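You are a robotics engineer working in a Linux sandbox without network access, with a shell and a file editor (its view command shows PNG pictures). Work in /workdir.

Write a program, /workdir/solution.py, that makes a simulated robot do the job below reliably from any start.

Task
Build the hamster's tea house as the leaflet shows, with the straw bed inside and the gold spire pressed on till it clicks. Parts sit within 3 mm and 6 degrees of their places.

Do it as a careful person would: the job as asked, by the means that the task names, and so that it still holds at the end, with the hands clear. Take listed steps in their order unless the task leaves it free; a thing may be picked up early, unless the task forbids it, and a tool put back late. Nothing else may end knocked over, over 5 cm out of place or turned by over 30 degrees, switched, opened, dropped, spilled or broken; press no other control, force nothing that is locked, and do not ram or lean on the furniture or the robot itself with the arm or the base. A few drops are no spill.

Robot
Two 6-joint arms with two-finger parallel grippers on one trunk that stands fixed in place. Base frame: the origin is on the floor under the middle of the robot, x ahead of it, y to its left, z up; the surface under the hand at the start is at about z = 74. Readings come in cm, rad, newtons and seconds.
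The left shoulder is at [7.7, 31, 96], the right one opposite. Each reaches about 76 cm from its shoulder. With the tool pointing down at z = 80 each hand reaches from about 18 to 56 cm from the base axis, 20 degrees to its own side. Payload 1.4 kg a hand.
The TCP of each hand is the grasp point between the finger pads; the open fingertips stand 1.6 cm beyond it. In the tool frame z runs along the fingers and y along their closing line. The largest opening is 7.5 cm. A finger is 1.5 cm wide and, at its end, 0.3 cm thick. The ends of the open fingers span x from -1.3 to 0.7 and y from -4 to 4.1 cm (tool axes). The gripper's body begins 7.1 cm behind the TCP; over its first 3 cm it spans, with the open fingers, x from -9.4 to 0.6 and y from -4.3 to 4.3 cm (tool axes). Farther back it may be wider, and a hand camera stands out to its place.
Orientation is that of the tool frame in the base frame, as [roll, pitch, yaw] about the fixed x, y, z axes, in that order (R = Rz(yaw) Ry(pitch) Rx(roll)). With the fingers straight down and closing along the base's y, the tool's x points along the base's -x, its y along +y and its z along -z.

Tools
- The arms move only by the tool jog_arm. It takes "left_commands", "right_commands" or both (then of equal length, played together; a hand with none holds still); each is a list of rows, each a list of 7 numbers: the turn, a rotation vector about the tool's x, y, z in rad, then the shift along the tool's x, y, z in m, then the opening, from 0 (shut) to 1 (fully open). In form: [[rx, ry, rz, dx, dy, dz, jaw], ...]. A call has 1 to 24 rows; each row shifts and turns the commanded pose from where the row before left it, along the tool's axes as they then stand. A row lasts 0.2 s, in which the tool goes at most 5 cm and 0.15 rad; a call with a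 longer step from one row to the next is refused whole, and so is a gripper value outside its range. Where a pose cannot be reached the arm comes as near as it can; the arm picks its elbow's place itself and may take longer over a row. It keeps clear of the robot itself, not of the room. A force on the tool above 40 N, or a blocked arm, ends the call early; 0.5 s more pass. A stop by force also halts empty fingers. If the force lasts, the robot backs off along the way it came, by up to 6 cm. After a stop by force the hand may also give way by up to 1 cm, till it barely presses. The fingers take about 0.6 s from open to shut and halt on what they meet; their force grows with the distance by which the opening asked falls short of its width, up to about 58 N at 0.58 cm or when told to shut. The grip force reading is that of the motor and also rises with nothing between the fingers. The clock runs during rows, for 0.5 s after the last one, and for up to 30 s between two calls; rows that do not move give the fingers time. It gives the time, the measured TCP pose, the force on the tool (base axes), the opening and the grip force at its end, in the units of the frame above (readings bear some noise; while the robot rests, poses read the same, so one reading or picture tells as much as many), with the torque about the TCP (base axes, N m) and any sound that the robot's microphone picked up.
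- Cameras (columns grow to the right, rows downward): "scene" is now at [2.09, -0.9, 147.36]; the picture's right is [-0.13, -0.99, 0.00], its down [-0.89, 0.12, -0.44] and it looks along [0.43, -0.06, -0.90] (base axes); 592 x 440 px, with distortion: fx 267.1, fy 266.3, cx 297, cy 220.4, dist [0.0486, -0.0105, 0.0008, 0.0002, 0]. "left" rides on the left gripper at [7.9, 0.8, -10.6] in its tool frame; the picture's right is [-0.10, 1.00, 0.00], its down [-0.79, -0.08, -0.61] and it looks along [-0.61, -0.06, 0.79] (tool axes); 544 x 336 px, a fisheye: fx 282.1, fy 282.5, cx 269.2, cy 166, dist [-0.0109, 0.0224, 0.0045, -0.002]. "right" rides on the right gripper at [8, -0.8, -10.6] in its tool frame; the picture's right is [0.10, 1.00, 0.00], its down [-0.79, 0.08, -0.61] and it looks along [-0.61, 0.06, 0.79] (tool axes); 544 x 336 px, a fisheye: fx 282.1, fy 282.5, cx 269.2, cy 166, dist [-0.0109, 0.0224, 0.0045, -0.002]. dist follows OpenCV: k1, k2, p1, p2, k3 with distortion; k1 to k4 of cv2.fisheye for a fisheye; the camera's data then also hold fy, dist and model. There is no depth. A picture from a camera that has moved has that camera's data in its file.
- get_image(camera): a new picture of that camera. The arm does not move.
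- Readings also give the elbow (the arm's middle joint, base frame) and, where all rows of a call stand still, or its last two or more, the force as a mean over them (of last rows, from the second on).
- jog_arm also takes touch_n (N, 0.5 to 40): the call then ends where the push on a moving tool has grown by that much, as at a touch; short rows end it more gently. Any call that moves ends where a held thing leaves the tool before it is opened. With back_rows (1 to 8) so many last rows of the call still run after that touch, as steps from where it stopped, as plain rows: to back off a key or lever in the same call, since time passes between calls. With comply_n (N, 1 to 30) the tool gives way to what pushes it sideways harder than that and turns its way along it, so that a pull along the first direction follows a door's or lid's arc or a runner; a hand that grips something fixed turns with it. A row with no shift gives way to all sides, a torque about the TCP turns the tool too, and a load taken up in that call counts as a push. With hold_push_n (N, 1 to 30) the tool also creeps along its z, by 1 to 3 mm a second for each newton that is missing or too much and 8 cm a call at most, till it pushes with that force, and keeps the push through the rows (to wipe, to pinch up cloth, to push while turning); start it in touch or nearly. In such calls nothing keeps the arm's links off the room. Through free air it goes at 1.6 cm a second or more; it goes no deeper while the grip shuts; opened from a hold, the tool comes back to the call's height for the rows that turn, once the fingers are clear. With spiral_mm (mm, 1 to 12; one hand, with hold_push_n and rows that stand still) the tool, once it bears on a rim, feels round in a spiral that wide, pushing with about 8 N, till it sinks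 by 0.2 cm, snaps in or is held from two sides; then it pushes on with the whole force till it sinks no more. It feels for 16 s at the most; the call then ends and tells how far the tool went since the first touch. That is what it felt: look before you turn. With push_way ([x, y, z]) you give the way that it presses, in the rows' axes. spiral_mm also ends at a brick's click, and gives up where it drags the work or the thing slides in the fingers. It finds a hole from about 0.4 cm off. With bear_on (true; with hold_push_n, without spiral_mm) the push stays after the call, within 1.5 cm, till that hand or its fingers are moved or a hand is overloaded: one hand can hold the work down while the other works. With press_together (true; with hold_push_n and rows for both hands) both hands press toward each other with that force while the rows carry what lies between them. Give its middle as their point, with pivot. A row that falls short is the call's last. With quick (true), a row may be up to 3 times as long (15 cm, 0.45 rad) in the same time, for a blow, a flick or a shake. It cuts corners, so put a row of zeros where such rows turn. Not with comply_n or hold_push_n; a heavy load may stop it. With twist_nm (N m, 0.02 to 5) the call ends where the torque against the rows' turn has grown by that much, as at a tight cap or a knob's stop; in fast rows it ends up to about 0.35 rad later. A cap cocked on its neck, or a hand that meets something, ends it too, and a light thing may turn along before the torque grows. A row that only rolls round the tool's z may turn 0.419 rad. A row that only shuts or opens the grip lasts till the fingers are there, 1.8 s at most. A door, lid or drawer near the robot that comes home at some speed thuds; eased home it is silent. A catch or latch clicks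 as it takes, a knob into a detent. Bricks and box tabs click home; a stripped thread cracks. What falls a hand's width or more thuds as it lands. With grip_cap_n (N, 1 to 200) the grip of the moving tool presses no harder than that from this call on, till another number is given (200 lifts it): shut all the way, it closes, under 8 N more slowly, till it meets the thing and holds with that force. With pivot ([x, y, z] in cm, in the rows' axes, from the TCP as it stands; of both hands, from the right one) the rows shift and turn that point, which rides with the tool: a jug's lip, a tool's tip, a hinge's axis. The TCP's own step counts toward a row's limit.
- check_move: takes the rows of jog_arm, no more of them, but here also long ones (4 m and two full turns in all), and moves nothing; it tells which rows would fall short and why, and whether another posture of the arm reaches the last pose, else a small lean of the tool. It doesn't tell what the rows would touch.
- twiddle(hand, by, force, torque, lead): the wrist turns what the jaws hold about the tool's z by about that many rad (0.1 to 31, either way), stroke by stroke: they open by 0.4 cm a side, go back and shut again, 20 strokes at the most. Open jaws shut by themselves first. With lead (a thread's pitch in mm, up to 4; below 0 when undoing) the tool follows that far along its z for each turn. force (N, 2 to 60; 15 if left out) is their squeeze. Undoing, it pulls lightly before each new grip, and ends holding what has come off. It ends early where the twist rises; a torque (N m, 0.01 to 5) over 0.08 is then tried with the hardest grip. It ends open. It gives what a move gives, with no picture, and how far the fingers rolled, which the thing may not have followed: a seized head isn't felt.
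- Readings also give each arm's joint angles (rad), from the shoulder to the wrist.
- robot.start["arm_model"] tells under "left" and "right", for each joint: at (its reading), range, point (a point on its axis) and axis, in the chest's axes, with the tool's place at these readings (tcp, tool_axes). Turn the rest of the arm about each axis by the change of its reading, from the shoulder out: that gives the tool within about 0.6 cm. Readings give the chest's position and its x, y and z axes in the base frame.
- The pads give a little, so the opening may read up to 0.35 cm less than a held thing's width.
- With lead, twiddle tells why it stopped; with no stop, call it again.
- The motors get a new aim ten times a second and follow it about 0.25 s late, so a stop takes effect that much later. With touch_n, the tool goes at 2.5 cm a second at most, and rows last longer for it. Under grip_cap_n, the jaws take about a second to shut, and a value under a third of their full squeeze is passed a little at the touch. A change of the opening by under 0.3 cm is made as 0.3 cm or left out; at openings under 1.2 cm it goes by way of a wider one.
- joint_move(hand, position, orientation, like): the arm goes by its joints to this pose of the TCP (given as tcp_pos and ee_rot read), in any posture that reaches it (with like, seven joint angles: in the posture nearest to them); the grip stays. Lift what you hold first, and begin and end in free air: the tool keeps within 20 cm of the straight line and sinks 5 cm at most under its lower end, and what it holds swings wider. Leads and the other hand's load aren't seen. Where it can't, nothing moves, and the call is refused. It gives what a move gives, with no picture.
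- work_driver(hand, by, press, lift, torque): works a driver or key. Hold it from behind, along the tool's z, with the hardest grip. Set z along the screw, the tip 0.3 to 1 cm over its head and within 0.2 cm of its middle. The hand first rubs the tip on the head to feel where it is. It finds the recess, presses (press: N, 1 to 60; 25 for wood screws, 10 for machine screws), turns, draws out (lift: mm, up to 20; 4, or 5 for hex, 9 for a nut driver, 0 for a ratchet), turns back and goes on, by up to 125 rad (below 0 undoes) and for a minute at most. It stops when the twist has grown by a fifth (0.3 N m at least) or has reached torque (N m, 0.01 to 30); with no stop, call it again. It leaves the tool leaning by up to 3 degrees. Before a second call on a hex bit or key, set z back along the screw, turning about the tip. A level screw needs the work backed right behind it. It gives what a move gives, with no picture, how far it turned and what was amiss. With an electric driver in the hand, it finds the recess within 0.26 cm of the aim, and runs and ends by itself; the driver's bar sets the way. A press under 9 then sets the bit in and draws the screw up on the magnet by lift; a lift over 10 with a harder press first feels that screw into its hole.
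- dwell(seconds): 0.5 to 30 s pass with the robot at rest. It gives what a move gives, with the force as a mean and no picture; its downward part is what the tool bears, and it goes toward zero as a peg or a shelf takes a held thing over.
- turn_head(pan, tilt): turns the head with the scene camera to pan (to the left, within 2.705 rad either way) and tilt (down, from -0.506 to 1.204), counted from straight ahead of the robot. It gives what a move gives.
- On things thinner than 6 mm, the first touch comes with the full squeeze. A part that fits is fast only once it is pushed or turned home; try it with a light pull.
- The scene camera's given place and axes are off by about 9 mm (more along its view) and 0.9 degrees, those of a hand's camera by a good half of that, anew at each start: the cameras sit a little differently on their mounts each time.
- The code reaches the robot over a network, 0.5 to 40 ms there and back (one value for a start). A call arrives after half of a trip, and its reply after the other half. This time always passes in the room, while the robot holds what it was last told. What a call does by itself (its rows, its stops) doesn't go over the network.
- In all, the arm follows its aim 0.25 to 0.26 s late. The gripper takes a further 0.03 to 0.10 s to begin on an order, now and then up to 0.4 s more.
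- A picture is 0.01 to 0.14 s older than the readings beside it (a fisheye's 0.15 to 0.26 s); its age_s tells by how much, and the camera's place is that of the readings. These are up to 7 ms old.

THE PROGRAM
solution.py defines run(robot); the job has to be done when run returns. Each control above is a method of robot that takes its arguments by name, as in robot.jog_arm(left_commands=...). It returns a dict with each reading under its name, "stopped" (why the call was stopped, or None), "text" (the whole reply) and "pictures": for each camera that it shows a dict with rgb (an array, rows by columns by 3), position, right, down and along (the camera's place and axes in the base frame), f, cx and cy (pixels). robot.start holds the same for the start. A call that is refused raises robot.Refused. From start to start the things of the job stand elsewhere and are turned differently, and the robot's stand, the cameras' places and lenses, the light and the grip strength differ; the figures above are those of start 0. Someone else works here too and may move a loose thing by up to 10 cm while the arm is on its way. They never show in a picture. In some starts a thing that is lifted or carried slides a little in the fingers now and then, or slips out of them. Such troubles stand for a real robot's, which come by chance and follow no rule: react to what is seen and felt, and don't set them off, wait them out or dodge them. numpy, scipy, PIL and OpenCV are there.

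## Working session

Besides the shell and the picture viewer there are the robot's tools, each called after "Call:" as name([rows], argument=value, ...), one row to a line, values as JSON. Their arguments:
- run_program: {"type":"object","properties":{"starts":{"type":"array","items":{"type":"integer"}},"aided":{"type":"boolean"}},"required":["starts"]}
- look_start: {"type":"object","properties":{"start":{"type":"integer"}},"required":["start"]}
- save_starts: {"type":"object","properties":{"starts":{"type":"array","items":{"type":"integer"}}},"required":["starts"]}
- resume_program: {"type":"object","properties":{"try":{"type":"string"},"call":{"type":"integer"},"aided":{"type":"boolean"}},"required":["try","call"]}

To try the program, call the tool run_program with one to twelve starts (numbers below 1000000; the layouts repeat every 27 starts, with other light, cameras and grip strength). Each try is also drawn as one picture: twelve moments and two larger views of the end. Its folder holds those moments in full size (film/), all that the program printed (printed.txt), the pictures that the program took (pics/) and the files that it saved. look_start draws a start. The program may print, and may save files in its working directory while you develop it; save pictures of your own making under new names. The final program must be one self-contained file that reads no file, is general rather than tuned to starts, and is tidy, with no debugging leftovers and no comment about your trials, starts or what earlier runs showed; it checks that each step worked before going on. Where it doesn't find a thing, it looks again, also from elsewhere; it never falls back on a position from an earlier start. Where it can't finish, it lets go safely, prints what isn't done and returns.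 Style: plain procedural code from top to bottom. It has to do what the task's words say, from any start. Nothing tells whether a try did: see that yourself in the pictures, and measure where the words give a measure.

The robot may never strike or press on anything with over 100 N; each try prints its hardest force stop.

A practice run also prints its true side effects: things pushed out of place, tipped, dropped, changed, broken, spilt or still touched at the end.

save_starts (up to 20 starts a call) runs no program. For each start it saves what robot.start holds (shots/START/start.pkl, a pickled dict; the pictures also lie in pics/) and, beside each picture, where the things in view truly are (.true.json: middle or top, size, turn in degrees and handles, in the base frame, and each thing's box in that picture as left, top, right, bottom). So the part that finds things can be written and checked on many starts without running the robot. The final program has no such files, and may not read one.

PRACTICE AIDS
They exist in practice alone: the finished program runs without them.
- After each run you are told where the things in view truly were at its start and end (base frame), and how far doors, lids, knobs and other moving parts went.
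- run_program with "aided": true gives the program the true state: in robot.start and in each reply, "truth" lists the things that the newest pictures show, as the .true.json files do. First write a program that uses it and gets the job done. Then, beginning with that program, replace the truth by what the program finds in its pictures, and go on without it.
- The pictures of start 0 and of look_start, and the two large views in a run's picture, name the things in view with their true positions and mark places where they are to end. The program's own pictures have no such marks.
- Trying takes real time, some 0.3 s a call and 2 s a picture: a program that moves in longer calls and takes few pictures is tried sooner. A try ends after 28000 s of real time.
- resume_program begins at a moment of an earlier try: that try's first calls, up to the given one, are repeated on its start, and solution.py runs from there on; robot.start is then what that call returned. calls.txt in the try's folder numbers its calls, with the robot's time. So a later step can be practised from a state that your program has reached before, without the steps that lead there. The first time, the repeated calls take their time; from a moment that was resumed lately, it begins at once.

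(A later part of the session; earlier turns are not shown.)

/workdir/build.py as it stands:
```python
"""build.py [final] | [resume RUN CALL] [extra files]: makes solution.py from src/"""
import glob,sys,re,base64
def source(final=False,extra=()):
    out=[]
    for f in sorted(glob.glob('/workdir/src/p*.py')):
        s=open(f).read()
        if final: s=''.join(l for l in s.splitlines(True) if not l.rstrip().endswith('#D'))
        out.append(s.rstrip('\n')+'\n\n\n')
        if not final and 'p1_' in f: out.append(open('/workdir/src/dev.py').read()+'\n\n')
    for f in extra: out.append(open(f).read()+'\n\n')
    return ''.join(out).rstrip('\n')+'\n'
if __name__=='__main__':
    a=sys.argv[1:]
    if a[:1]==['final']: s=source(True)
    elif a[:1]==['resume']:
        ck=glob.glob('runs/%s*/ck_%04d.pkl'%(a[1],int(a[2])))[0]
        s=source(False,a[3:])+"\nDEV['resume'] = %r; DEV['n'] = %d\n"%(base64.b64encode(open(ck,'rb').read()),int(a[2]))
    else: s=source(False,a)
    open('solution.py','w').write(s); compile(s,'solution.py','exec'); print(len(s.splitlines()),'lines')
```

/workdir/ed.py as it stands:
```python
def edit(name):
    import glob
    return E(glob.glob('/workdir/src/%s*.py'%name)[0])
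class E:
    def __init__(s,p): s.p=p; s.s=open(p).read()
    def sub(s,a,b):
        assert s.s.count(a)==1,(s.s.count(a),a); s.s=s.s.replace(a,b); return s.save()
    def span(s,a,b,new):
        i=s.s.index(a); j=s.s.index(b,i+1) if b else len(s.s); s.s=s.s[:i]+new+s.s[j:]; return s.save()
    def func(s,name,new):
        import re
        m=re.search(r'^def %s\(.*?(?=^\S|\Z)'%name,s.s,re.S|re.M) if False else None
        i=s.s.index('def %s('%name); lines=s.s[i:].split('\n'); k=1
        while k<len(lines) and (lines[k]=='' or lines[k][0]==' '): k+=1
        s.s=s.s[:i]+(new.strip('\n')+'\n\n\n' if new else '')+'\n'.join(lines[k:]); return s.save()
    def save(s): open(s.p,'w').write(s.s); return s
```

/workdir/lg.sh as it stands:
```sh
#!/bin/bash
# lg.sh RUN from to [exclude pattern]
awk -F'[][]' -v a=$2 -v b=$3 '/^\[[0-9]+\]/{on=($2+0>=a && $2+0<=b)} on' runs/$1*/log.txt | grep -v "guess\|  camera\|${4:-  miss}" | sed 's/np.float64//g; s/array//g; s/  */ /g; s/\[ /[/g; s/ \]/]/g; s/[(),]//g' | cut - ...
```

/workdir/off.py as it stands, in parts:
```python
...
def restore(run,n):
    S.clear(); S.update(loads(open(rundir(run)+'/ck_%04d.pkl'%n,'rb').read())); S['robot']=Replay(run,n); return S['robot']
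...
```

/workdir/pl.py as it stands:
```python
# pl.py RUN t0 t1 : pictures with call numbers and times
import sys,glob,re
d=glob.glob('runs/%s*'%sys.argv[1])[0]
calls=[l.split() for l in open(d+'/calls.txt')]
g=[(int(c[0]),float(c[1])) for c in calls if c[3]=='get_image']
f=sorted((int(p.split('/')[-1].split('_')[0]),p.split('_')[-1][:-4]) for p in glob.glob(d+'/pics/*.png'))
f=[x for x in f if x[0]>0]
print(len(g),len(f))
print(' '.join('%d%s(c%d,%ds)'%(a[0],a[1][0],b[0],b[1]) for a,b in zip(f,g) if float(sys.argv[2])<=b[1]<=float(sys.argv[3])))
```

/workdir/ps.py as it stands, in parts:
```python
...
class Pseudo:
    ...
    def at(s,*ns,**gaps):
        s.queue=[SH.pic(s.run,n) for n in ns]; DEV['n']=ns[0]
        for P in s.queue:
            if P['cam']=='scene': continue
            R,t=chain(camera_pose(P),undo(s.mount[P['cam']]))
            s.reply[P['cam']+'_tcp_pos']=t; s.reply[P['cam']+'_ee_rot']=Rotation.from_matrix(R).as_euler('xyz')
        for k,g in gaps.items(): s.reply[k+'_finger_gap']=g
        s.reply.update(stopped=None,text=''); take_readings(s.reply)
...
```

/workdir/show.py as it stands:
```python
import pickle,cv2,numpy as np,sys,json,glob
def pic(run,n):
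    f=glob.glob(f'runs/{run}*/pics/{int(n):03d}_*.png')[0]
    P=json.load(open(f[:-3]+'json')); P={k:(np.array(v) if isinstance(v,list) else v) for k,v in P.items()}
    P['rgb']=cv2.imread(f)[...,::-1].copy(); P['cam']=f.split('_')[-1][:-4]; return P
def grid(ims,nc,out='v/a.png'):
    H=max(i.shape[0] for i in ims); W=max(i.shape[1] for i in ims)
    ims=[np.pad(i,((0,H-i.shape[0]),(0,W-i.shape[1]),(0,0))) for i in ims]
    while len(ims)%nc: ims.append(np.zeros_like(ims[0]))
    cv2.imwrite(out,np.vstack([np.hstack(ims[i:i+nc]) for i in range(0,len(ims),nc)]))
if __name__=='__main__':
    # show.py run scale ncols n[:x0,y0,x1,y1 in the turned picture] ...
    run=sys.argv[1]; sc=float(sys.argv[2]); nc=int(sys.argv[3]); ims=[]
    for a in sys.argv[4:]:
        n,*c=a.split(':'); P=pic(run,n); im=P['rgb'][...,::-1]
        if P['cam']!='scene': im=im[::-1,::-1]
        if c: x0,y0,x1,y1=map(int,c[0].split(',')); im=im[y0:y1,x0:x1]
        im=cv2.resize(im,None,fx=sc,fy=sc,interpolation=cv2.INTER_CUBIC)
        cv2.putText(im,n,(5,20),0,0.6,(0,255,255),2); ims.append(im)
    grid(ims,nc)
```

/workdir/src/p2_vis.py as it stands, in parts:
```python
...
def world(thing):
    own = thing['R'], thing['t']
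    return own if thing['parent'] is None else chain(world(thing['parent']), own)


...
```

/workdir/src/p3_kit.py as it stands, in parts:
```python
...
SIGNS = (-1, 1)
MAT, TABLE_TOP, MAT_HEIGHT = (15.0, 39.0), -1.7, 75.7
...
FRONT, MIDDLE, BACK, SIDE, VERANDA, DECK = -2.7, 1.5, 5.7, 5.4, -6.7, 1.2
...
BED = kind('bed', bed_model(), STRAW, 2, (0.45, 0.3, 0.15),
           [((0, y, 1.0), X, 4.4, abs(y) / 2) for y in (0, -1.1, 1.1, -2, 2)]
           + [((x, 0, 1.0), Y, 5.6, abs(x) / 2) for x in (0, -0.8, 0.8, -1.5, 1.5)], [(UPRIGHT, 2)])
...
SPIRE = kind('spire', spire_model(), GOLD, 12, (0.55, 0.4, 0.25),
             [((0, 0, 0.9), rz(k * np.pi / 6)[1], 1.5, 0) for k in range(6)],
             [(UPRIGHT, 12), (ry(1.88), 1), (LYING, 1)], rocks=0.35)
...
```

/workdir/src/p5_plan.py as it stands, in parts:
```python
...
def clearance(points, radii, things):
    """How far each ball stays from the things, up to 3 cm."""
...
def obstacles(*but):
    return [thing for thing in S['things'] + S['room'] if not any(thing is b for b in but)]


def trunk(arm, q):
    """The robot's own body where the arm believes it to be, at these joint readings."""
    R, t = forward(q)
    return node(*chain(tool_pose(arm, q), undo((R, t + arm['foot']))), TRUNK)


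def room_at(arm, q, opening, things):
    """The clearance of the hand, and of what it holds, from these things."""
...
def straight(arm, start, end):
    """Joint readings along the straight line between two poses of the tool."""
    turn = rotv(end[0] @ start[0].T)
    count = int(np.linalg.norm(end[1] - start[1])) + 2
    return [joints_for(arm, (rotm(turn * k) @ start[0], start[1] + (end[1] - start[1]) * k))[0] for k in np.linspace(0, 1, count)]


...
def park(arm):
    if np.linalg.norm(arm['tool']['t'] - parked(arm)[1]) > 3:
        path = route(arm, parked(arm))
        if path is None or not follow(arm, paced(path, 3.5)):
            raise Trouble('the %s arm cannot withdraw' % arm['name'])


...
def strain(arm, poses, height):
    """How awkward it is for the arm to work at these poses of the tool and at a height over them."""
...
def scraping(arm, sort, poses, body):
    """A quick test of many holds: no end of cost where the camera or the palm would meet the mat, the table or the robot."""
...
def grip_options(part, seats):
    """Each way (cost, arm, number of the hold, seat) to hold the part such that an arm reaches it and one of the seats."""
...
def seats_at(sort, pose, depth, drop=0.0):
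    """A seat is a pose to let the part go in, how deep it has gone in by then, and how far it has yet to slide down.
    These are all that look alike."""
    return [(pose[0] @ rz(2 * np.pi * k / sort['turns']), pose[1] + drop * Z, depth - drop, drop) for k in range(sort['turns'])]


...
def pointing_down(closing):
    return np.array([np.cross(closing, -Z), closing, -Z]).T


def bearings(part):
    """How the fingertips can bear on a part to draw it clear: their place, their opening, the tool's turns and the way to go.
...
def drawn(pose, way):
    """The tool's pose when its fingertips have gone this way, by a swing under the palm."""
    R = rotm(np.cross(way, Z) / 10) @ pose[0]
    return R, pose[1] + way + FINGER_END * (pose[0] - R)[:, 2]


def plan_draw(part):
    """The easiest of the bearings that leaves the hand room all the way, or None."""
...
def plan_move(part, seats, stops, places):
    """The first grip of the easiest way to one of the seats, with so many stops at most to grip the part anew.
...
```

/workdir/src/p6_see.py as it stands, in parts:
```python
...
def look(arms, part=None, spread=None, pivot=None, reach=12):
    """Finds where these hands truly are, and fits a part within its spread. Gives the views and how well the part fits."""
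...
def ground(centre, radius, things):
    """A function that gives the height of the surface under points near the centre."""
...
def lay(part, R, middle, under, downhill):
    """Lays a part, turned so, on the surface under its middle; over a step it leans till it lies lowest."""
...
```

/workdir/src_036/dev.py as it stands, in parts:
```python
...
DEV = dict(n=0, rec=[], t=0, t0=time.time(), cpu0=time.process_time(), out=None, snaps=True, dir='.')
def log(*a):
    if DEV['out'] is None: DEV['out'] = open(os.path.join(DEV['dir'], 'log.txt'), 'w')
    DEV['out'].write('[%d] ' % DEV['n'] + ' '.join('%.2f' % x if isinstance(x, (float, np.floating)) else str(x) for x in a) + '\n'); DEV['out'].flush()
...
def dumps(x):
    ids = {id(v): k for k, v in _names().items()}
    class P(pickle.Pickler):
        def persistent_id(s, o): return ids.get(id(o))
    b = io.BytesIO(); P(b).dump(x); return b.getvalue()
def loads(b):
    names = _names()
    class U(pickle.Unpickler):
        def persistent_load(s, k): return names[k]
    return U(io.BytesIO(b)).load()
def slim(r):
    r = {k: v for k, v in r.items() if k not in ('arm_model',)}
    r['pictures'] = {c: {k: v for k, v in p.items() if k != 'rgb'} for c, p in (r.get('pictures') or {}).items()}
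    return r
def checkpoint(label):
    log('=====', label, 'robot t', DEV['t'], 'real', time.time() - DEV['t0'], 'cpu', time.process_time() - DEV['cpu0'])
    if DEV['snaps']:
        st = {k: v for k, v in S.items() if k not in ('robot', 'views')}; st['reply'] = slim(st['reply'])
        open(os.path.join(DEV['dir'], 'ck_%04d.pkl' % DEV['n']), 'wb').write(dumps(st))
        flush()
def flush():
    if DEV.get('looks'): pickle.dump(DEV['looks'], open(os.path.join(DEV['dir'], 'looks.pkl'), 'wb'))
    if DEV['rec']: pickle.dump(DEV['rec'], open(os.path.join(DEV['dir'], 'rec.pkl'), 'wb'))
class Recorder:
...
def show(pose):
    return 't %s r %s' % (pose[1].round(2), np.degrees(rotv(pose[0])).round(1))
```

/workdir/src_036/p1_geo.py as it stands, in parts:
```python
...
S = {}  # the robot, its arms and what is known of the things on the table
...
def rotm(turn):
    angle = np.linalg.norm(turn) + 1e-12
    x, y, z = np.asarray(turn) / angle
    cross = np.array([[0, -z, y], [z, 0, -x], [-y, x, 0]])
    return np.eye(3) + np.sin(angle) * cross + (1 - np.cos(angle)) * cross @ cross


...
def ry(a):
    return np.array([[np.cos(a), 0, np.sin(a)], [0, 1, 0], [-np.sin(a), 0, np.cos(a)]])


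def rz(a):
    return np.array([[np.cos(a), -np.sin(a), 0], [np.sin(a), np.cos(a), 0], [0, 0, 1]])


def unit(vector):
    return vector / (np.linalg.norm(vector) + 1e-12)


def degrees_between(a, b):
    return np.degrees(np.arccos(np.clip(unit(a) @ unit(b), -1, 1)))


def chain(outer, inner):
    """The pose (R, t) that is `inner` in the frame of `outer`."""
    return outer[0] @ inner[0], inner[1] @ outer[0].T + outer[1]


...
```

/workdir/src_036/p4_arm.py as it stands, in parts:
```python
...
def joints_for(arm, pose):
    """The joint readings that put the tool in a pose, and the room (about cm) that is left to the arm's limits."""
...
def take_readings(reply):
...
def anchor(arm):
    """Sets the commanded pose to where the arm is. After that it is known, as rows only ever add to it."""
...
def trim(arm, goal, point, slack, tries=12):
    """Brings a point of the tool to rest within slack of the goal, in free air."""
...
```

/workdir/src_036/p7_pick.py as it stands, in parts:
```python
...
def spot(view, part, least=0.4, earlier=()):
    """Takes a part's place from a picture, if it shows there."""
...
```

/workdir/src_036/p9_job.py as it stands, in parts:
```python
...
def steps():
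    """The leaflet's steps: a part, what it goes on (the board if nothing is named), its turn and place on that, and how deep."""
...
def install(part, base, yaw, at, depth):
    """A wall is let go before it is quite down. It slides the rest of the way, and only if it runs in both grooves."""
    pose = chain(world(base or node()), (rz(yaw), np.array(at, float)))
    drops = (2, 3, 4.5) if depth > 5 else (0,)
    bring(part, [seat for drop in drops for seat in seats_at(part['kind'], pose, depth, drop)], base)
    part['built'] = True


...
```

View /workdir/v/a.png

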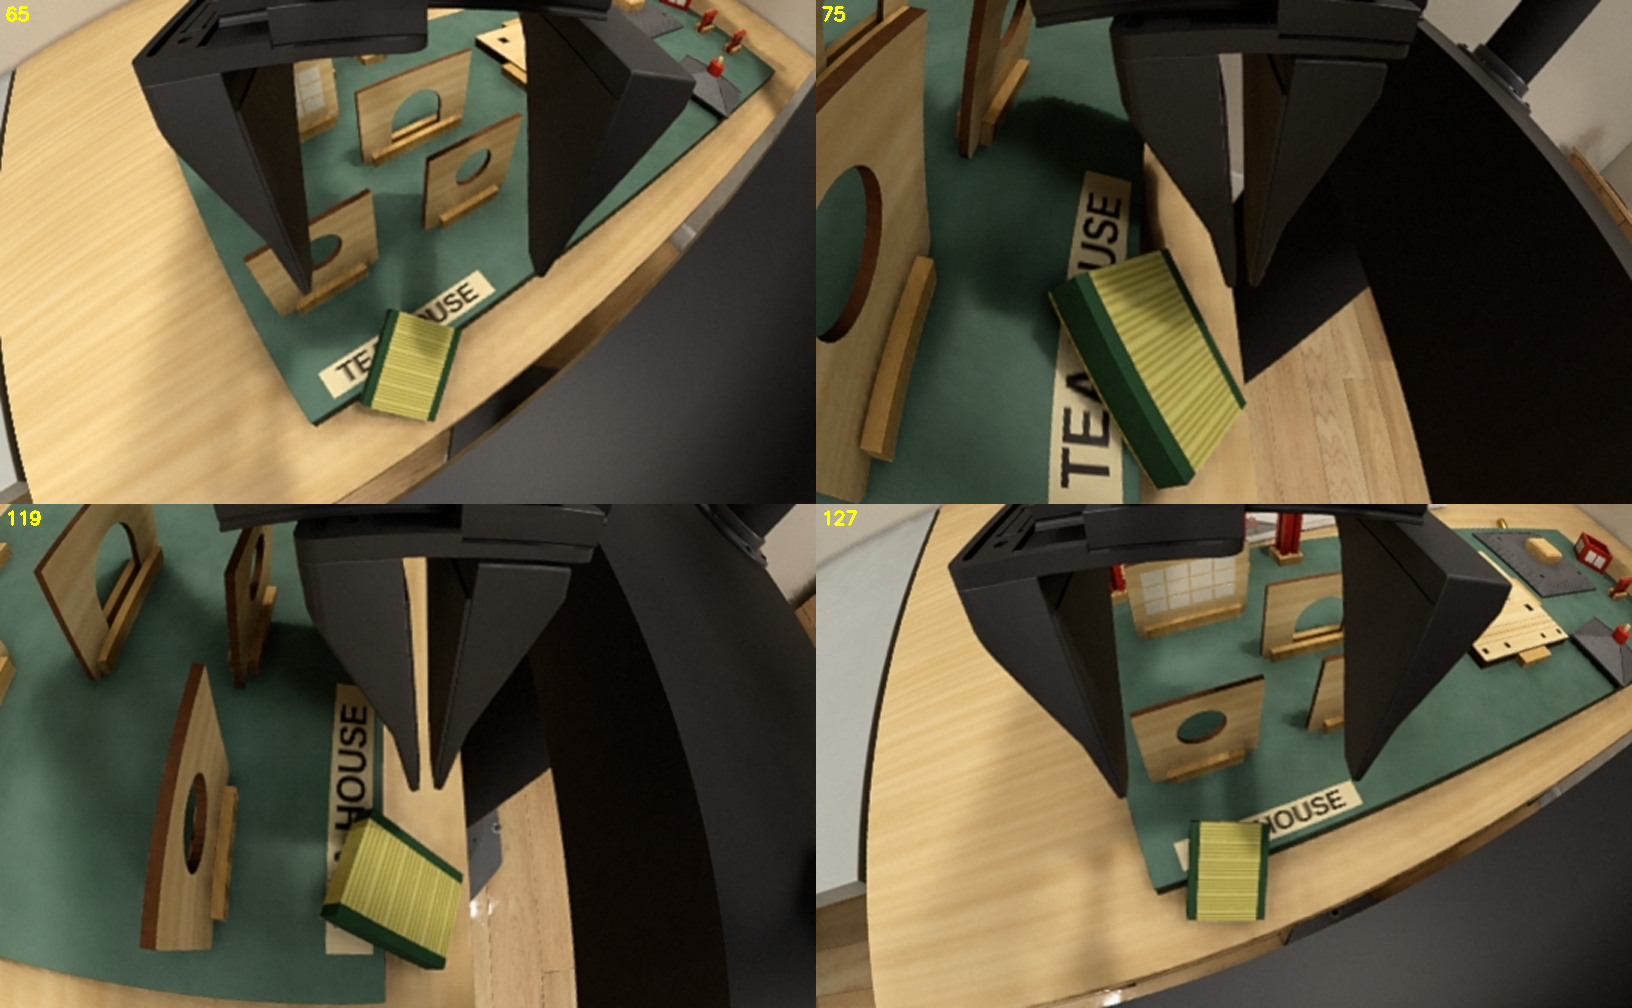

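```bash
cd /workdir && cat > p276.py <<'EOF'
exec(open('ps.py').read())
restore('035_start276',44)
P=S['robot']=Pseudo('034_start276','035_start276'); DEV['snaps']=True
L,R=S['arms']; part=S['parts']['bed'][0]
P.at(65,left=7.5); v=look([L])[0][0]; spot(v,part); print(show(world(part)))
P.at(119,left=0.4); v=look([L])[0][0]; spot(v,part); print(show(world(part)))
P.at(127,left=7.5); v=look([L])[0][0]; spot(v,part); print(show(world(part)))
st={k:v for k,v in S.items() if k not in ('robot','views')}; st['reply']=slim(st['reply']); open('st276.pkl','wb').write(dumps(st))
R_,t=world(part); print(R_.round(2))
for tips,opening,turns,way in bearings(part): print(tips,way)
seats=seats_at(BED,(np.eye(3),np.array([MIDDLE,0,DECK])),.3)
print(len(grip_options(part,seats_at(BED,world(part),0)[:1])))
print(plan_draw(part))
print(L['foot']+L['fault'][6:9], trunk(L,L['q'])['t'])
EOF
python3 p276.py; cat runs/034_start276/*.txt | grep -i -B1 -A3 "bed" | head -30; ls runs/034_start276
```

```text
[65] look [('left', np.float64(0.84), array([-0.01, -0.06,  0.01, -0.24,  0.08,  0.18]))]
[65] find bed 0.81 t [-15.17  32.36  -0.03] r [ -9.4 -28.6  40.2]
t [-15.17  32.36  -0.03] r [ -9.4 -28.6  40.2]
[119] look [('left', np.float64(0.93), array([0.17, 0.1 , 0.09, 0.19, 0.29, 0.13]))]
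[119] find bed 0.8 t [-15.15  34.66  -0.16] r [-17.5 -26.3  67.5]
t [-15.15  34.66  -0.16] r [-17.5 -26.3  67.5]
[127] look [('left', np.float64(0.76), array([-0.06, -0.05, -0.  , -0.1 , -0.04, -0.05]))]
[127] find bed 0.81 t [-15.15  34.64  -0.27] r [-20.4 -27.1  67.3]
t [-15.15  34.64  -0.27] r [-20.4 -27.1  67.3]
[[ 0.31 -0.79 -0.53]
 [ 0.94  0.35  0.02]
 [ 0.17 -0.5   0.85]]
[-18.83  36.86  -1.42] [ 2.2  -0.97  1.72]
[-19.11  36.98  -1.42] [ 2.47 -1.09  1.72]
3
None
[-30.93  38.7   19.97] [-40.31   9.92 -74.95]
156 256.0 s jog_arm
Stopped: there is no way to grip the bed. Not in place: bed, post, post, post, post, wall, wall, wall, wall, railing, railing, wide roof, storey, pointed roof, spire.
calls.txt
film
film.png
pics
printed.txt
solution.py
```

```bash
cd /workdir && cat > p276b.py <<'EOF'
exec(open('ps.py').read())
S.update(loads(open('st276.pkl','rb').read()))
L,R=S['arms']; part=S['parts']['bed'][0]; sort=BED
turns,points,_,dis=sort['holds']; poses=chain(world(part),(turns,points))
for arm in S['arms']:
    st=strain(arm,poses,4); sc=scraping(arm,sort,poses,trunk(arm,arm['q']))
    print(arm['name'],np.isfinite(st).sum(),np.isfinite(sc).sum(),np.isfinite(st+sc).sum())
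    for k in np.flatnonzero(np.isfinite(st)&(st<14)):
        Rk,tk=poses[0][k],poses[1][k]
        q,spare=joints_for(arm,(Rk,tk))
        cam=tk+Rk@(arm['eye']['t']+[.7,0,-.9])
        if Rk[2,2]<-.75 and points[k][1]<=0 and abs(points[k][0])<1:
          print(k,points[k],'z',Rk[:,2],'y',Rk[:,1],'t',tk,'st %.1f'%st[k],sc[k],'q2 %.2f'%q[2],'cam',cam, 'room %.2f'%room_at(arm,q,5.2,[]))
EOF
python3 p276b.py
```

```text
Traceback (most recent call last):
  File "/workdir/p276b.py", line 2, in <module>
    S.update(loads(open('st276.pkl','rb').read()))
             ~~~~~^^^^^^^^^^^^^^^^^^^^^^^^^^^^^^^
  File "sol", line 127, in loads
  File "sol", line 126, in persistent_load
KeyError: 'L'
```

```bash
cd /workdir && sed -i 's/^L,R=S/la,ra=S/; s/look(\[L\])/look([la])/g; s/L\[/la[/g; s/trunk(L,/trunk(la,/' p276.py p276b.py && python3 p276.py >/dev/null && python3 p276b.py
```

```text
left 135 98 3
2 [0. 0. 1.] z [ 0.31  0.07 -0.95] y [0.31 0.94 0.17] t [-15.68  34.66   0.57] st 12.2 inf q2 2.89 cam [-26.35  38.07   8.75] room -17.78
3 [0. 0. 1.] z [ 0.19  0.11 -0.98] y [0.31 0.94 0.17] t [-15.68  34.66   0.57] st 9.6 inf q2 2.77 cam [-25.33  37.49  10.12] room -15.16
4 [0. 0. 1.] z [ 0.06  0.16 -0.99] y [0.31 0.94 0.17] t [-15.68  34.66   0.57] st 7.3 inf q2 2.65 cam [-24.14  36.88  11.34] room -12.83
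5 [0. 0. 1.] z [-0.06  0.2  -0.98] y [0.31 0.94 0.17] t [-15.68  34.66   0.57] st 5.0 inf q2 2.53 cam [-22.8   36.26  12.37] room -10.85
6 [0. 0. 1.] z [-0.19  0.23 -0.95] y [0.31 0.94 0.17] t [-15.68  34.66   0.57] st 2.8 inf q2 2.41 cam [-21.32  35.62  13.21] room -8.20
7 [0. 0. 1.] z [-0.31  0.26 -0.91] y [0.31 0.94 0.17] t [-15.68  34.66   0.57] st 0.6 inf q2 2.29 cam [-19.75  34.99  13.83] room -5.13
8 [0. 0. 1.] z [-0.42  0.29 -0.86] y [0.31 0.94 0.17] t [-15.68  34.66   0.57] st 0.9 inf q2 2.17 cam [-18.1   34.38  14.23] room -1.91
9 [0. 0. 1.] z [-0.53  0.31 -0.79] y [0.31 0.94 0.17] t [-15.68  34.66   0.57] st 1.4 inf q2 2.05 cam [-16.4   33.79  14.4 ] room 1.40
98 [ 0.  -1.1  1. ] z [ 0.31  0.07 -0.95] y [0.31 0.94 0.17] t [-14.81  34.28   1.13] st 11.1 inf q2 2.85 cam [-25.48  37.69   9.3 ] room -16.35
99 [ 0.  -1.1  1. ] z [ 0.19  0.11 -0.98] y [0.31 0.94 0.17] t [-14.81  34.28   1.13] st 8.7 inf q2 2.72 cam [-24.46  37.11  10.68] room -14.08
100 [ 0.  -1.1  1. ] z [ 0.06  0.16 -0.99] y [0.31 0.94 0.17] t [-14.81  34.28   1.13] st 6.4 inf q2 2.60 cam [-23.27  36.5   11.89] room -11.75
101 [ 0.  -1.1  1. ] z [-0.06  0.2  -0.98] y [0.31 0.94 0.17] t [-14.81  34.28   1.13] st 4.2 inf q2 2.48 cam [-21.92  35.87  12.92] room -9.33
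102 [ 0.  -1.1  1. ] z [-0.19  0.23 -0.95] y [0.31 0.94 0.17] t [-14.81  34.28   1.13] st 1.9 inf q2 2.36 cam [-20.45  35.24  13.76] room -6.45
103 [ 0.  -1.1  1. ] z [-0.31  0.26 -0.91] y [0.31 0.94 0.17] t [-14.81  34.28   1.13] st 0.5 inf q2 2.24 cam [-18.88  34.61  14.38] room -3.37
104 [ 0.  -1.1  1. ] z [-0.42  0.29 -0.86] y [0.31 0.94 0.17] t [-14.81  34.28   1.13] st 0.9 0.0 q2 2.12 cam [-17.23  33.99  14.78] room -0.15
105 [ 0.  -1.1  1. ] z [-0.53  0.31 -0.79] y [0.31 0.94 0.17] t [-14.81  34.28   1.13] st 1.4 inf q2 2.01 cam [-15.53  33.4   14.95] room 3.00
289 [ 0. -2.  1.] z [ 0.42  0.02 -0.91] y [0.31 0.94 0.17] t [-14.09  33.96   1.58] st 13.9 inf q2 2.93 cam [-25.6   37.91   8.24] room -16.58
290 [ 0. -2.  1.] z [ 0.31  0.07 -0.95] y [0.31 0.94 0.17] t [-14.09  33.96   1.58] st 10.4 inf q2 2.81 cam [-24.77  37.37   9.75] room -14.91
291 [ 0. -2.  1.] z [ 0.19  0.11 -0.98] y [0.31 0.94 0.17] t [-14.09  33.96   1.58] st 8.0 inf q2 2.69 cam [-23.75  36.79  11.13] room -12.88
292 [ 0. -2.  1.] z [ 0.06  0.16 -0.99] y [0.31 0.94 0.17] t [-14.09  33.96   1.58] st 5.7 inf q2 2.57 cam [-22.56  36.18  12.34] room -10.53
293 [ 0. -2.  1.] z [-0.06  0.2  -0.98] y [0.31 0.94 0.17] t [-14.09  33.96   1.58] st 3.4 inf q2 2.44 cam [-21.21  35.56  13.38] room -7.89
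294 [ 0. -2.  1.] z [-0.19  0.23 -0.95] y [0.31 0.94 0.17] t [-14.09  33.96   1.58] st 1.1 inf q2 2.32 cam [-19.74  34.92  14.21] room -5.01
295 [ 0. -2.  1.] z [-0.31  0.26 -0.91] y [0.31 0.94 0.17] t [-14.09  33.96   1.58] st 0.5 inf q2 2.20 cam [-18.17  34.29  14.83] room -1.94
296 [ 0. -2.  1.] z [-0.42  0.29 -0.86] y [0.31 0.94 0.17] t [-14.09  33.96   1.58] st 0.9 0.0 q2 2.09 cam [-16.51  33.68  15.23] room 1.28
297 [ 0. -2.  1.] z [-0.53  0.31 -0.79] y [0.31 0.94 0.17] t [-14.09  33.96   1.58] st 1.4 0.0 q2 1.97 cam [-14.82  33.09  15.4 ] room 3.00
484 [0. 0. 1.] z [ 0.3  -0.49 -0.82] y [-0.79  0.35 -0.5 ] t [-15.68  34.66   0.57] st 13.5 inf q2 2.89 cam [-24.53  33.47  11.18] room -11.27
485 [0. 0. 1.] z [ 0.23 -0.59 -0.78] y [-0.79  0.35 -0.5 ] t [-15.68  34.66   0.57] st 11.1 inf q2 2.77 cam [-24.06  35.16  11.61] room -10.49
581 [-0.8  0.   1. ] z [ 0.23 -0.59 -0.78] y [-0.79  0.35 -0.5 ] t [-15.92  33.91   0.44] st 11.7 inf q2 2.80 cam [-24.3   34.41  11.48] room -10.74
676 [0.8 0.  1. ] z [ 0.3  -0.49 -0.82] y [-0.79  0.35 -0.5 ] t [-15.43  35.41   0.71] st 12.6 inf q2 2.86 cam [-24.29  34.22  11.32] room -11.03
677 [0.8 0.  1. ] z [ 0.23 -0.59 -0.78] y [-0.79  0.35 -0.5 ] t [-15.43  35.41   0.71] st 10.5 inf q2 2.73 cam [-23.81  35.91  11.75] room -10.25
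right 31 141 0
```

```bash
cd /workdir && cat > p276c.py <<'EOF'
exec(open('ps.py').read())
S.update(loads(open('st276.pkl','rb').read()))
la,ra=S['arms']; part=S['parts']['bed'][0]; sort=BED
seats=seats_at(BED,(np.eye(3),np.array([MIDDLE,0,DECK])),.3)
nb=S['parts']['windows'][1]; home=nb['t']
def tell(p): return None if p is None else '%s %.1f lean %.0f'%(p['arm']['name'],p['cost'],degrees_between(chain(world(part),p['hold'])[0][:,2],-Z))
nb['t']=home-50*Z
print('draw w/o wall',tell(plan_draw(part)))
nb['t']=home
under=ground(np.array([-15,33,0.]),12,S['things'][:2])
for y in (32.4,34.6,36):
  for yaw in range(0,180,20):
    lay(part,rz(np.radians(yaw)),np.array([-15.45,y,0]),under,-X)
    t0=time.time()
    a=plan_move(part,seats,1,[]); b=plan_draw(part); nb['t']=home-50*Z
    c=plan_move(part,seats,1,[]); d=plan_draw(part); nb['t']=home
    print(y,yaw,'tilt %.0f'%degrees_between(part['R'][:,2],Z),tell(a),'|',tell(b),'|',tell(c),'|',tell(d),'%.1fs'%(time.time()-t0))
EOF
python3 p276c.py
```

```text
draw w/o wall None
32.4 0 tilt 32 None | None | None | None 4.1s
32.4 20 tilt 32 None | None | None | None 3.2s
32.4 40 tilt 24 None | left 11.8 lean 20 | None | left 11.8 lean 20 4.2s
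32.4 60 tilt 24 None | None | None | None 5.5s
32.4 80 tilt 28 None | None | None | None 2.3s
32.4 100 tilt 28 None | None | None | None 3.2s
32.4 120 tilt 24 None | None | None | None 6.8s
32.4 140 tilt 24 None | left 13.0 lean 23 | None | left 13.0 lean 23 1.8s
32.4 160 tilt 32 None | None | None | None 3.2s
34.6 0 tilt 32 None | None | None | None 3.7s
34.6 20 tilt 32 None | None | None | None 3.9s
34.6 40 tilt 24 None | left 11.6 lean 20 | None | left 11.6 lean 20 3.8s
34.6 60 tilt 24 None | None | None | None 5.2s
34.6 80 tilt 28 None | None | None | None 2.3s
34.6 100 tilt 28 None | None | None | None 2.7s
34.6 120 tilt 24 None | None | None | None 7.1s
34.6 140 tilt 24 None | left 12.8 lean 23 | None | left 12.8 lean 23 1.8s
34.6 160 tilt 32 None | None | None | None 3.0s
36 0 tilt 32 None | None | None | None 3.5s
36 20 tilt 32 None | None | None | None 3.8s
36 40 tilt 24 None | left 11.3 lean 20 | None | left 11.3 lean 20 3.5s
36 60 tilt 24 None | None | None | None 4.4s
36 80 tilt 28 None | None | None | None 2.4s
36 100 tilt 28 None | None | None | None 4.1s
36 120 tilt 24 None | None | None | None 6.8s
36 140 tilt 24 None | left 12.6 lean 23 | None | left 12.6 lean 23 1.6s
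36 160 tilt 32 None | None | None | None 2.3s
```

```bash
cd /workdir && cat last.py; cat x2.py; cat lim.py; sed -n 100,110p runs/034_start276/calls.txt; ./lg.sh 036_start273 0 10 | head
```

```text
LAST = 1; SKIP = (); DEV['limit'] = 1500
def run(robot):
    robot = Recorder(robot); cv2.setNumThreads(1); done = []
    try:
        if DEV.get('resume'):
            S.update(loads(base64.b64decode(DEV['resume']))); S['robot'] = robot
        else:
            set_up(robot); survey(); S['next'] = 0; checkpoint('surveyed')
            late = [step[0] for step in steps()[-3:]]
            for k in (2, 1, 0): clear_the_way(late[k], late[k + 1:])
        for k, step in list(enumerate(steps()))[S['next']:LAST]:
            S['next'] = k
            if k in SKIP: continue
            checkpoint('step %d %s' % (k, step[0]['kind']['name']))
            install(*step); done.append(k)
        S['next'] = LAST
        for arm in S['arms']: park(arm)
        view = scene_view(); snap([view], outline(view, sights(), S['things'], 3), 'end')
    except Exception: log(traceback.format_exc()); print(traceback.format_exc()[-400:])
    checkpoint('end'); flush(); print('done', done)
DEV['limit'] = 12000
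100 155.0 s jog_arm
101 155.0 s get_image
102 158.9 s jog_arm
103 159.7 s joint_move
104 161.6 s jog_arm
105 162.8 s jog_arm
106 162.8 s get_image
107 167.9 s jog_arm
108 167.9 s get_image
109 171.9 s jog_arm
110 172.6 s joint_moveawk: fatal: cannot open file `runs/036_start273*/log.txt' for reading: No such file or directory
```

```bash
cd /workdir && cat > m3.py <<'EOF'
from ed import edit
e=edit('p5')
e.func('bearings','''
def bearings(part):
    """How the fingertips can bear on a part to draw it clear: their place, their opening, the tool's turns and their track.
    They go astride a spire that lies too near an edge. A bed that leans over the mat's edge is tipped flat by its raised
    end and dragged, or else pushed from behind."""
    R, t = world(part)
    found, pace = [], np.linspace(0, 1, 7)[1:, None] ** 1.5
    if part['kind'] is SPIRE and R[2, 2] < 0.5:
        body, across = SPIRE['skin'] @ R.T + t, unit(np.cross(R[:, 2], Z))
        ways = [way for way in (across, -across) if t[2] < 0 or (np.abs(t + 4 * way)[:2] < MAT).all()] or [across]
        way = max(ways, key=lambda way: clearance(body + way + 2 * Z, 2 + 0 * body[:, 0], obstacles(part)).sum())
        turns = [rotm(lean * across) @ pointing_down(side * across) for side in SIGNS for lean in (0, -0.2, 0.2)]
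        for opening in (1.1, 0.7):
            height = body[:, 2].min() + 0.65 + np.sqrt(0.75 ** 2 - (opening / 2) ** 2)
            found.append((np.r_[(t + 0.65 * R[:, 2])[:2], height], opening, turns, pace * way))
    if part['kind'] is BED and R[2, 2] < 0.98:
        uphill, up = unit(R[:, 2] * [-1, -1, 0]), unit(R[2] * [1, 1, 0])
        turns = [ry(lean) @ pointing_down(rz(k * np.pi / 12)[0]) for k in range(24) for lean in np.arange(0, 0.6, 0.05)]
        for inset, drag in ((0.7, 2.0), (0.7, 1.4), (1.1, 1.4), (1.1, 0.9)):
            out = 1 / max(np.abs(up[:2]) / (2.2 - inset, 2.8 - inset))
            tips, flat = t + R @ (out * up + 1.55 * Z), t * [1, 1, 0] + out * uphill + 0.95 * Z
            if (np.abs(flat[:2]) < np.subtract(MAT, 0.6)).all():
                found.append((tips, 0.4, turns, np.vstack([np.linspace(tips, flat, 4)[1:], flat + pace[1:] * drag * uphill]) - tips))
        for side in [2.2 * s * R[:, 0] for s in SIGNS] + [2.8 * s * R[:, 1] for s in SIGNS]:
            inward = unit(side * [-1, -1, 0])
            for run_up in (1.7, 2.0) if inward @ uphill > 0.45 else ():
                tips = t + 0.3 * R[:, 2] + side - run_up * inward + 0.6 * unit(uphill - (inward @ uphill) * inward)
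                found.append((tips, 0.4, turns, pace * (inward * (run_up - 0.8 + 1.4 / (inward @ uphill)) + (0.3 - tips[2]) * Z)))
    return found
''')
e.sub("for tips, opening, turns, way in bearings(part):","for tips, opening, turns, track in bearings(part):")
e.sub("straight(arm, pose, drawn(pose, way)), obstacles","straight(arm, pose, drawn(pose, track[-1])), obstacles")
e.sub("opening=opening, way=way, cost","opening=opening, track=track, cost")
e=edit('p7')
e.sub("""    for share in np.linspace(0, 1, 7)[1:] ** 1.5:
        trim(arm, drawn(pose, share * plan['way']), tips, (0.08 + 0.15 * share, 0.08, 3, 3), 4)
""","""    for way in plan['track']:
        trim(arm, drawn(pose, way), tips, (0.08 + 0.1 * min(np.linalg.norm(way), 1.5), 0.08, 3, 3), 4)
""")
e.sub("0.7 * plan['way'], []","0.7 * plan['track'][-1] * [1, 1, 0], []")
e.sub("if 'way' not in plan:","if 'track' not in plan:")
EOF
python3 m3.py; sed -i "s/degrees_between(chain(world(part),p\['hold'\])\[0\]\[:,2\],-Z))/degrees_between(chain(world(part),p['hold'])[0][:,2],-Z))+(' n%d %s'%(len(p['track']),p['track'][-1]) if 'track' in p else '')/; s/(32.4,34.6,36)/(32.4,34.6)/" p276c.py; python3 p276c.py
```

```text
draw w/o wall left 6.6 lean 9 n8 [ 3.15 -0.13 -1.26]
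32.4 0 tilt 32 None | None | None | None 7.5s
32.4 20 tilt 32 None | None | None | None 6.8s
32.4 40 tilt 24 None | left 5.3 lean 6 n8 [ 2.8   0.   -1.13] | None | left 5.3 lean 6 n8 [ 2.8   0.   -1.13] 1.4s
32.4 60 tilt 24 None | left 5.4 lean 3 n8 [ 2.84  0.   -1.31] | None | left 5.4 lean 3 n8 [ 2.84  0.   -1.31] 1.7s
32.4 80 tilt 28 None | left 5.2 lean 6 n8 [ 2.98  0.   -1.27] | None | left 5.2 lean 6 n8 [ 2.98  0.   -1.27] 0.6s
32.4 100 tilt 28 None | left 5.2 lean 6 n8 [ 2.98  0.   -1.27] | None | left 5.2 lean 6 n8 [ 2.98  0.   -1.27] 1.4s
32.4 120 tilt 24 None | left 5.4 lean 3 n8 [ 2.84  0.   -1.31] | None | left 5.4 lean 3 n8 [ 2.84  0.   -1.31] 2.3s
32.4 140 tilt 24 None | left 5.3 lean 6 n8 [ 2.8   0.   -1.13] | None | left 5.3 lean 6 n8 [ 2.8   0.   -1.13] 1.4s
32.4 160 tilt 32 None | None | None | None 6.7s
34.6 0 tilt 32 None | None | None | None 8.1s
34.6 20 tilt 32 None | None | None | None 8.1s
34.6 40 tilt 24 None | left 6.1 lean 6 n8 [ 2.8   0.   -1.13] | None | left 5.9 lean 9 n8 [ 2.8   0.   -1.13] 1.3s
34.6 60 tilt 24 None | left 6.2 lean 3 n8 [ 2.84  0.   -1.31] | None | left 5.5 lean 9 n8 [ 2.84  0.   -1.31] 1.3s
34.6 80 tilt 28 None | left 6.0 lean 6 n8 [ 2.98  0.   -1.27] | None | left 6.0 lean 6 n8 [ 2.98  0.   -1.27] 0.6s
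34.6 100 tilt 28 None | left 6.0 lean 6 n8 [ 2.98  0.   -1.27] | None | left 6.0 lean 6 n8 [ 2.98  0.   -1.27] 1.0s
34.6 120 tilt 24 None | left 6.2 lean 3 n8 [ 2.84  0.   -1.31] | None | left 5.5 lean 9 n8 [ 2.84  0.   -1.31] 2.3s
34.6 140 tilt 24 None | left 6.1 lean 6 n8 [ 2.8   0.   -1.13] | None | left 5.9 lean 9 n8 [ 2.8   0.   -1.13] 1.3s
34.6 160 tilt 32 None | None | None | None 5.9s
```

```bash
cd /workdir && cp st276.pkl runs/034_start276/ck_0106.pkl && cat > x2.py <<'EOF'
def run(robot):
    robot = Recorder(robot); cv2.setNumThreads(1)
    try:
        S.update(loads(base64.b64decode(DEV['resume']))); S['robot'] = robot; take_readings(robot.start)
        for arm in S['arms']: anchor(arm)
        checkpoint('go')
        install(*steps()[0])
        for arm in S['arms']: park(arm)
    except Exception: log(traceback.format_exc()); print(traceback.format_exc()[-400:])
    checkpoint('end'); flush()
EOF
python3 build.py resume 034_start276 106 x2.py; ls runs | grep -c .
```

```text
2276 lines
147
```

Call:
resume_program(try="034_start276", call=106)

```text
start 276: the program ran to its end; ended at 582 s after 306 calls; force stops 0; side effects: none; picture: runs/037_start276/film.png
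truly, at the start (base frame, cm): straw bed block middle [21.8, 23.3, 76.1], turned 127.0 degrees; grooved corner post middle [49.1, 9.0, 80.3], turned -90.0 degrees; grooved corner post middle [49.1, 14.8, 80.3], turned -90.0 degrees; grooved corner post middle [49.1, 20.6, 80.3], turned -90.0 degrees; grooved corner post middle [49.1, 26.4, 80.3], turned -90.0 degrees; paper-paned wall middle [42.5, 21.0, 79.2], turned -90.0 degrees; round-window wall middle [29.1, 13.5, 79.2], turned -90.0 degrees; round-window wall middle [29.1, 24.5, 79.2], turned -90.0 degrees; doorway wall middle [36.5, 12.5, 79.2], turned -90.0 degrees; wide lower roof middle [43.5, -29.0, 77.1], turned -90.0 degrees; red upper storey middle [43.1, -45.0, 77.5], turned -48.0 degrees; pointed top roof middle [26.5, -22.9, 78.2], turned 10.0 degrees; veranda railing middle [34.8, -41.5, 77.5], turned -90.0 degrees; veranda railing middle [29.3, -41.5, 77.5], turned -90.0 degrees; gold roof spire middle [53.8, -33.6, 74.6], turned -144.0 degrees; tea house floor middle [37.3, -9.0, 76.4], turned -90.0 degrees
truly, at the end (base frame, cm): straw bed block middle [20.2, 26.6, 75.5], turned 164.0 degrees; grooved corner post middle [49.1, 9.0, 80.3], turned -90.0 degrees; grooved corner post middle [49.1, 14.8, 80.3], turned -90.0 degrees; grooved corner post middle [49.1, 20.6, 80.3], turned -90.0 degrees; grooved corner post middle [49.2, 26.4, 80.3], turned -90.0 degrees; paper-paned wall middle [42.5, 21.0, 79.2], turned -90.0 degrees; round-window wall middle [29.1, 13.5, 79.2], turned -90.0 degrees; round-window wall middle [29.2, 24.5, 79.2], turned -90.0 degrees; doorway wall middle [36.5, 12.5, 79.2], turned -90.0 degrees; wide lower roof middle [43.5, -29.0, 77.1], turned -90.0 degrees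; red upper storey middle [43.1, -45.0, 77.5], turned -49.0 degrees; pointed top roof middle [26.5, -22.9, 78.2], turned 10.0 degrees; veranda railing middle [34.8, -41.5, 77.5], turned -90.0 degrees; veranda railing middle [29.3, -41.5, 77.5], turned -90.0 degrees; gold roof spire middle [53.8, -33.6, 74.6], turned -144.0 degrees; tea house floor middle [37.3, -9.0, 76.4], turned -90.0 degrees
^^^^^^^^^^^^^^^^^^^^^^^^^^^^^^^^^^^^^^^^^^^^^^^^^^^^^^^^^^^^^^^^^^^^^^^^^^^^^^^^^^^^^
  File "solution.py", line 2168, in bring
    arm = pick(part, seats)
  File "solution.py", line 1795, in pick
    plan = approach(part, seats)
  File "solution.py", line 1733, in approach
    raise Trouble('there is no way to grip the ' + part['kind']['name'])
<run_path>.Trouble: there is no way to grip the bed
```

```bash
cd /workdir && ./lg.sh 037_start276 100 200 'miss \|widen' | cut -c1-200 | head -60; python3 pl.py 037_start276 160 260
```

```text
[108] ===== go robot t 164.30 real 122.29 cpu 0.31
[109] left follow 11 dq [1. 10. -4. -1. -4. 1.] t [-10.76 53.73 22.8]
[110] find bed 0.53 t [-15.18 34.49 -0.28] r [-19.2 -29.1 76.1]
[111] left follow 11 dq [-2. 2. 1. -0. 2. -0.] t [-15.23 34.07 13.04]
[115] look ['left' 0.75 [0.03 0.01 0.01 0.02 -0.07 0.06]]
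[115] find bed 0.81 t [-15.19 34.69 -0.22] r [-16.7 -26.7 67.7]
[115] plan left 6.03 open 0.40 lean 5.73 t [-13.82 34.74 3.8] r [-106.8 -139.1 5.3] to t [-15.19 34.69 -0.22] r [-16.7 -26.7 67.7] 
[117] left follow 13 dq [2. 9. 5. -2. -3. 4.] t [-14.06 34.81 7.59]
[120] look ['left' 0.78 [-0.06 -0.13 -0.01 -0.1  0.24 -0.1]]
[120] part bed 0.96 [0.05 -0.08 0. -1.36 -0.1 -0.42] t [-15.15 34.59 -0.21] r [-18.1 -25.9 67.6]
[120] find bed 0.93 t [-15.15 34.59 -0.22] r [-18. -25.8 67.5]
[121] left follow 3 dq [-0. 1. 2. 6. -1. 1.] t [-13.99 34.79 5.58]
[123] look ['left' 0.81 [-0.06 0.04 0.01 -0.  0.1  -0.02]]
[123] part bed 0.95 [0.01 -0.02 0.02 -0.02 0.02 0.05] t [-15.14 34.57 -0.21] r [-17.9 -25.8 67.6]
[124] left follow 3 dq [1. 6. 1. 3. -2. -1.] t [-13.93 34.77 4.9]
[132] astride [0.09 0.01 0.02 -0.01 -0.03 0.] [1.9 -0.6 -2.2]
[134] left follow 3 dq [-0. 1. 2. 1. 3. -0.] t [-13.52 34.82 3.38]
[134] drawn [-0.29 -0.11 0.44 0. 0.03 0.] [-0.4 0.4 0.6]
[136] left follow 3 dq [-0. 3. 1. -2. 3. -0.] t [-13.09 34.81 2.88]
[136] drawn [-0.74 -0.11 0.94 -0. 0.04 0.] [1.3 0.2 -0.1]
[138] left follow 3 dq [2. -9. 1. 18. -4. -0.] t [-13.13 34.9 2.7]
[141] drawn [-0.77 -0.2 1.1 0.01 0.09 -0.] [1.0 -1.9 1.9]
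[143] left follow 3 dq [-1. -9. 0. 33. -8. -0.] t [-13.09 34.92 2.7]
[144] left follow 3 dq [-1. -9. 0. 33. -9. -1.] t [-13.09 34.9 2.7]
[145] left follow 3 dq [-2. -10. 1. 32. -9. 2.] t [-13.09 34.89 2.71]
[146] left follow 3 dq [0. -7. -2. 34. -11. -1.] t [-13.06 34.89 2.69]
[146] drawn [-0.84 -0.16 1.13 0.01 0.09 0.] [-1.7 0.1 5.0]
[148] left follow 3 dq [0. -7. 1. 38. -10. 3.] t [-13.01 34.89 2.68]
[149] left follow 3 dq [-5. -6. -0. 39. -9. 3.] t [-13.01 34.84 2.68]
[150] left follow 3 dq [2. -9. -0. 41. -14. -0.] t [-13. 34.88 2.71]
[151] left follow 3 dq [-0. -10. 1. 40. -12. -2.] t [-13. 34.87 2.72]
[151] drawn [-0.93 -0.2 1.1 -0.03 0.11 -0.01] [-0.8 -1.5 6.4]
[153] left follow 3 dq [1. -11. 0. 52. -20. -0.] t [-13.05 34.94 2.74]
[154] left follow 3 dq [-1. -14. -1. 55. -18. 1.] t [-13.04 34.93 2.72]
[155] left follow 3 dq [-6. -14. -0. 54. -15. 3.] t [-13.06 34.88 2.72]
[156] left follow 3 dq [-2. -14. -1. 55. -13. 4.] t [-13.01 34.96 2.75]
[156] drawn [-1.01 -0.27 1.07 -0.01 0.17 -0.01] [-2.2 -0.7 9.3]
[158] left follow 3 dq [-2. -15. -1. 72. -24. 1.] t [-12.97 34.96 2.75]
[159] left follow 3 dq [-1. -15. -2. 72. -24. 3.] t [-12.96 34.95 2.75]
[160] left follow 3 dq [-0. -17. 1. 68. -25. 1.] t [-12.96 34.96 2.73]
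[161] left follow 3 dq [-4. -14. -0. 68. -22. 3.] t [-12.96 34.93 2.72]
[161] drawn [-1.07 -0.26 1.1 -0.02 0.17 -0.01] [-2.6 -0.5 9.2]
[163] left follow 3 dq [-7. -16. -2. 86. -25. 11.] t [-13. 35.03 2.76]
[164] left follow 3 dq [-5. -24. -1. 89. -24. 8.] t [-12.97 35.04 2.74]
[165] left follow 3 dq [-6. -21. -3. 90. -24. 22.] t [-12.95 35.03 2.73]
[166] left follow 3 dq [-5. -18. -5. 91. -24. 7.] t [-12.9 35.02 2.73]
[166] drawn [-1.22 -0.35 1.08 -0.03 0.23 -0.01] [-5.4 -1.7 15.0]
[169] left follow 8 dq [2. 3. -0. 1. -1. -1.] t [-13.02 35.06 6.7]
[171] look ['left' 0.77 [-0.11 -0.04 -0.01 0.08 0.15 -0.19]]
[171] part bed 0.71 [-1.14 -0.34 0.52 0.05 0.69 0.56] t [-14.14 34.33 0.31] r [-17.4 -25.3 68.2]
[171] find bed 0.87 t [-15.12 34.76 -0.21] r [-19.1 -26.4 69.1]
[172] left follow 16 dq [3. 3. 2. -1. -3. -5.] t [-10.99 53.66 22.88]
[173] find bed 0.57 t [-15.19 34.7 -0.2] r [-17.6 -28.5 78.5]
[174] left follow 11 dq [-3. 4. -1. -10. -8. 0.] t [-15.01 34.03 13.03]
[178] look ['left' 0.76 [0.09 0.14 0.01 0.13 -0.24 0.31]]
[178] find bed 0.80 t [-15.19 34.84 -0.27] r [-19. -26.6 68.7]
[178] plan left 6.59 open 0.40 lean 2.86 t [-13.99 34.84 3.75] r [-108.2 -141. 2.7] to t [-15.19 34.84 -0.27] r [-19. -26.6 68.7] 
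[180] left follow 13 dq [4. 5. -1. -8. -5. -5.] t [-13.83 34.78 7.64]
[183] look ['left' 0.79 [-0.02 -0.07 -0.02 -0.11 0.07 -0.06]]
[183] part bed 0.94 [0.06 -0.08 0.06 0.02 0.68 0.12] t [-15.14 34.77 -0.21] r [-18.5 -26. 68.9]
89 71
217l(c106,162s) 227l(c110,167s) 230l(c115,175s) 233l(c120,184s) 238l(c123,189s) 244l(c133,199s) 249l(c135,200s) 255l(c137,202s) 260l(c142,207s) 265l(c147,214s) 270l(c152,221s) 272s(c157,228s) 277l(c162,235s) 282l(c167,242s) 286l(c171,247s) 298l(c173,253s)
```

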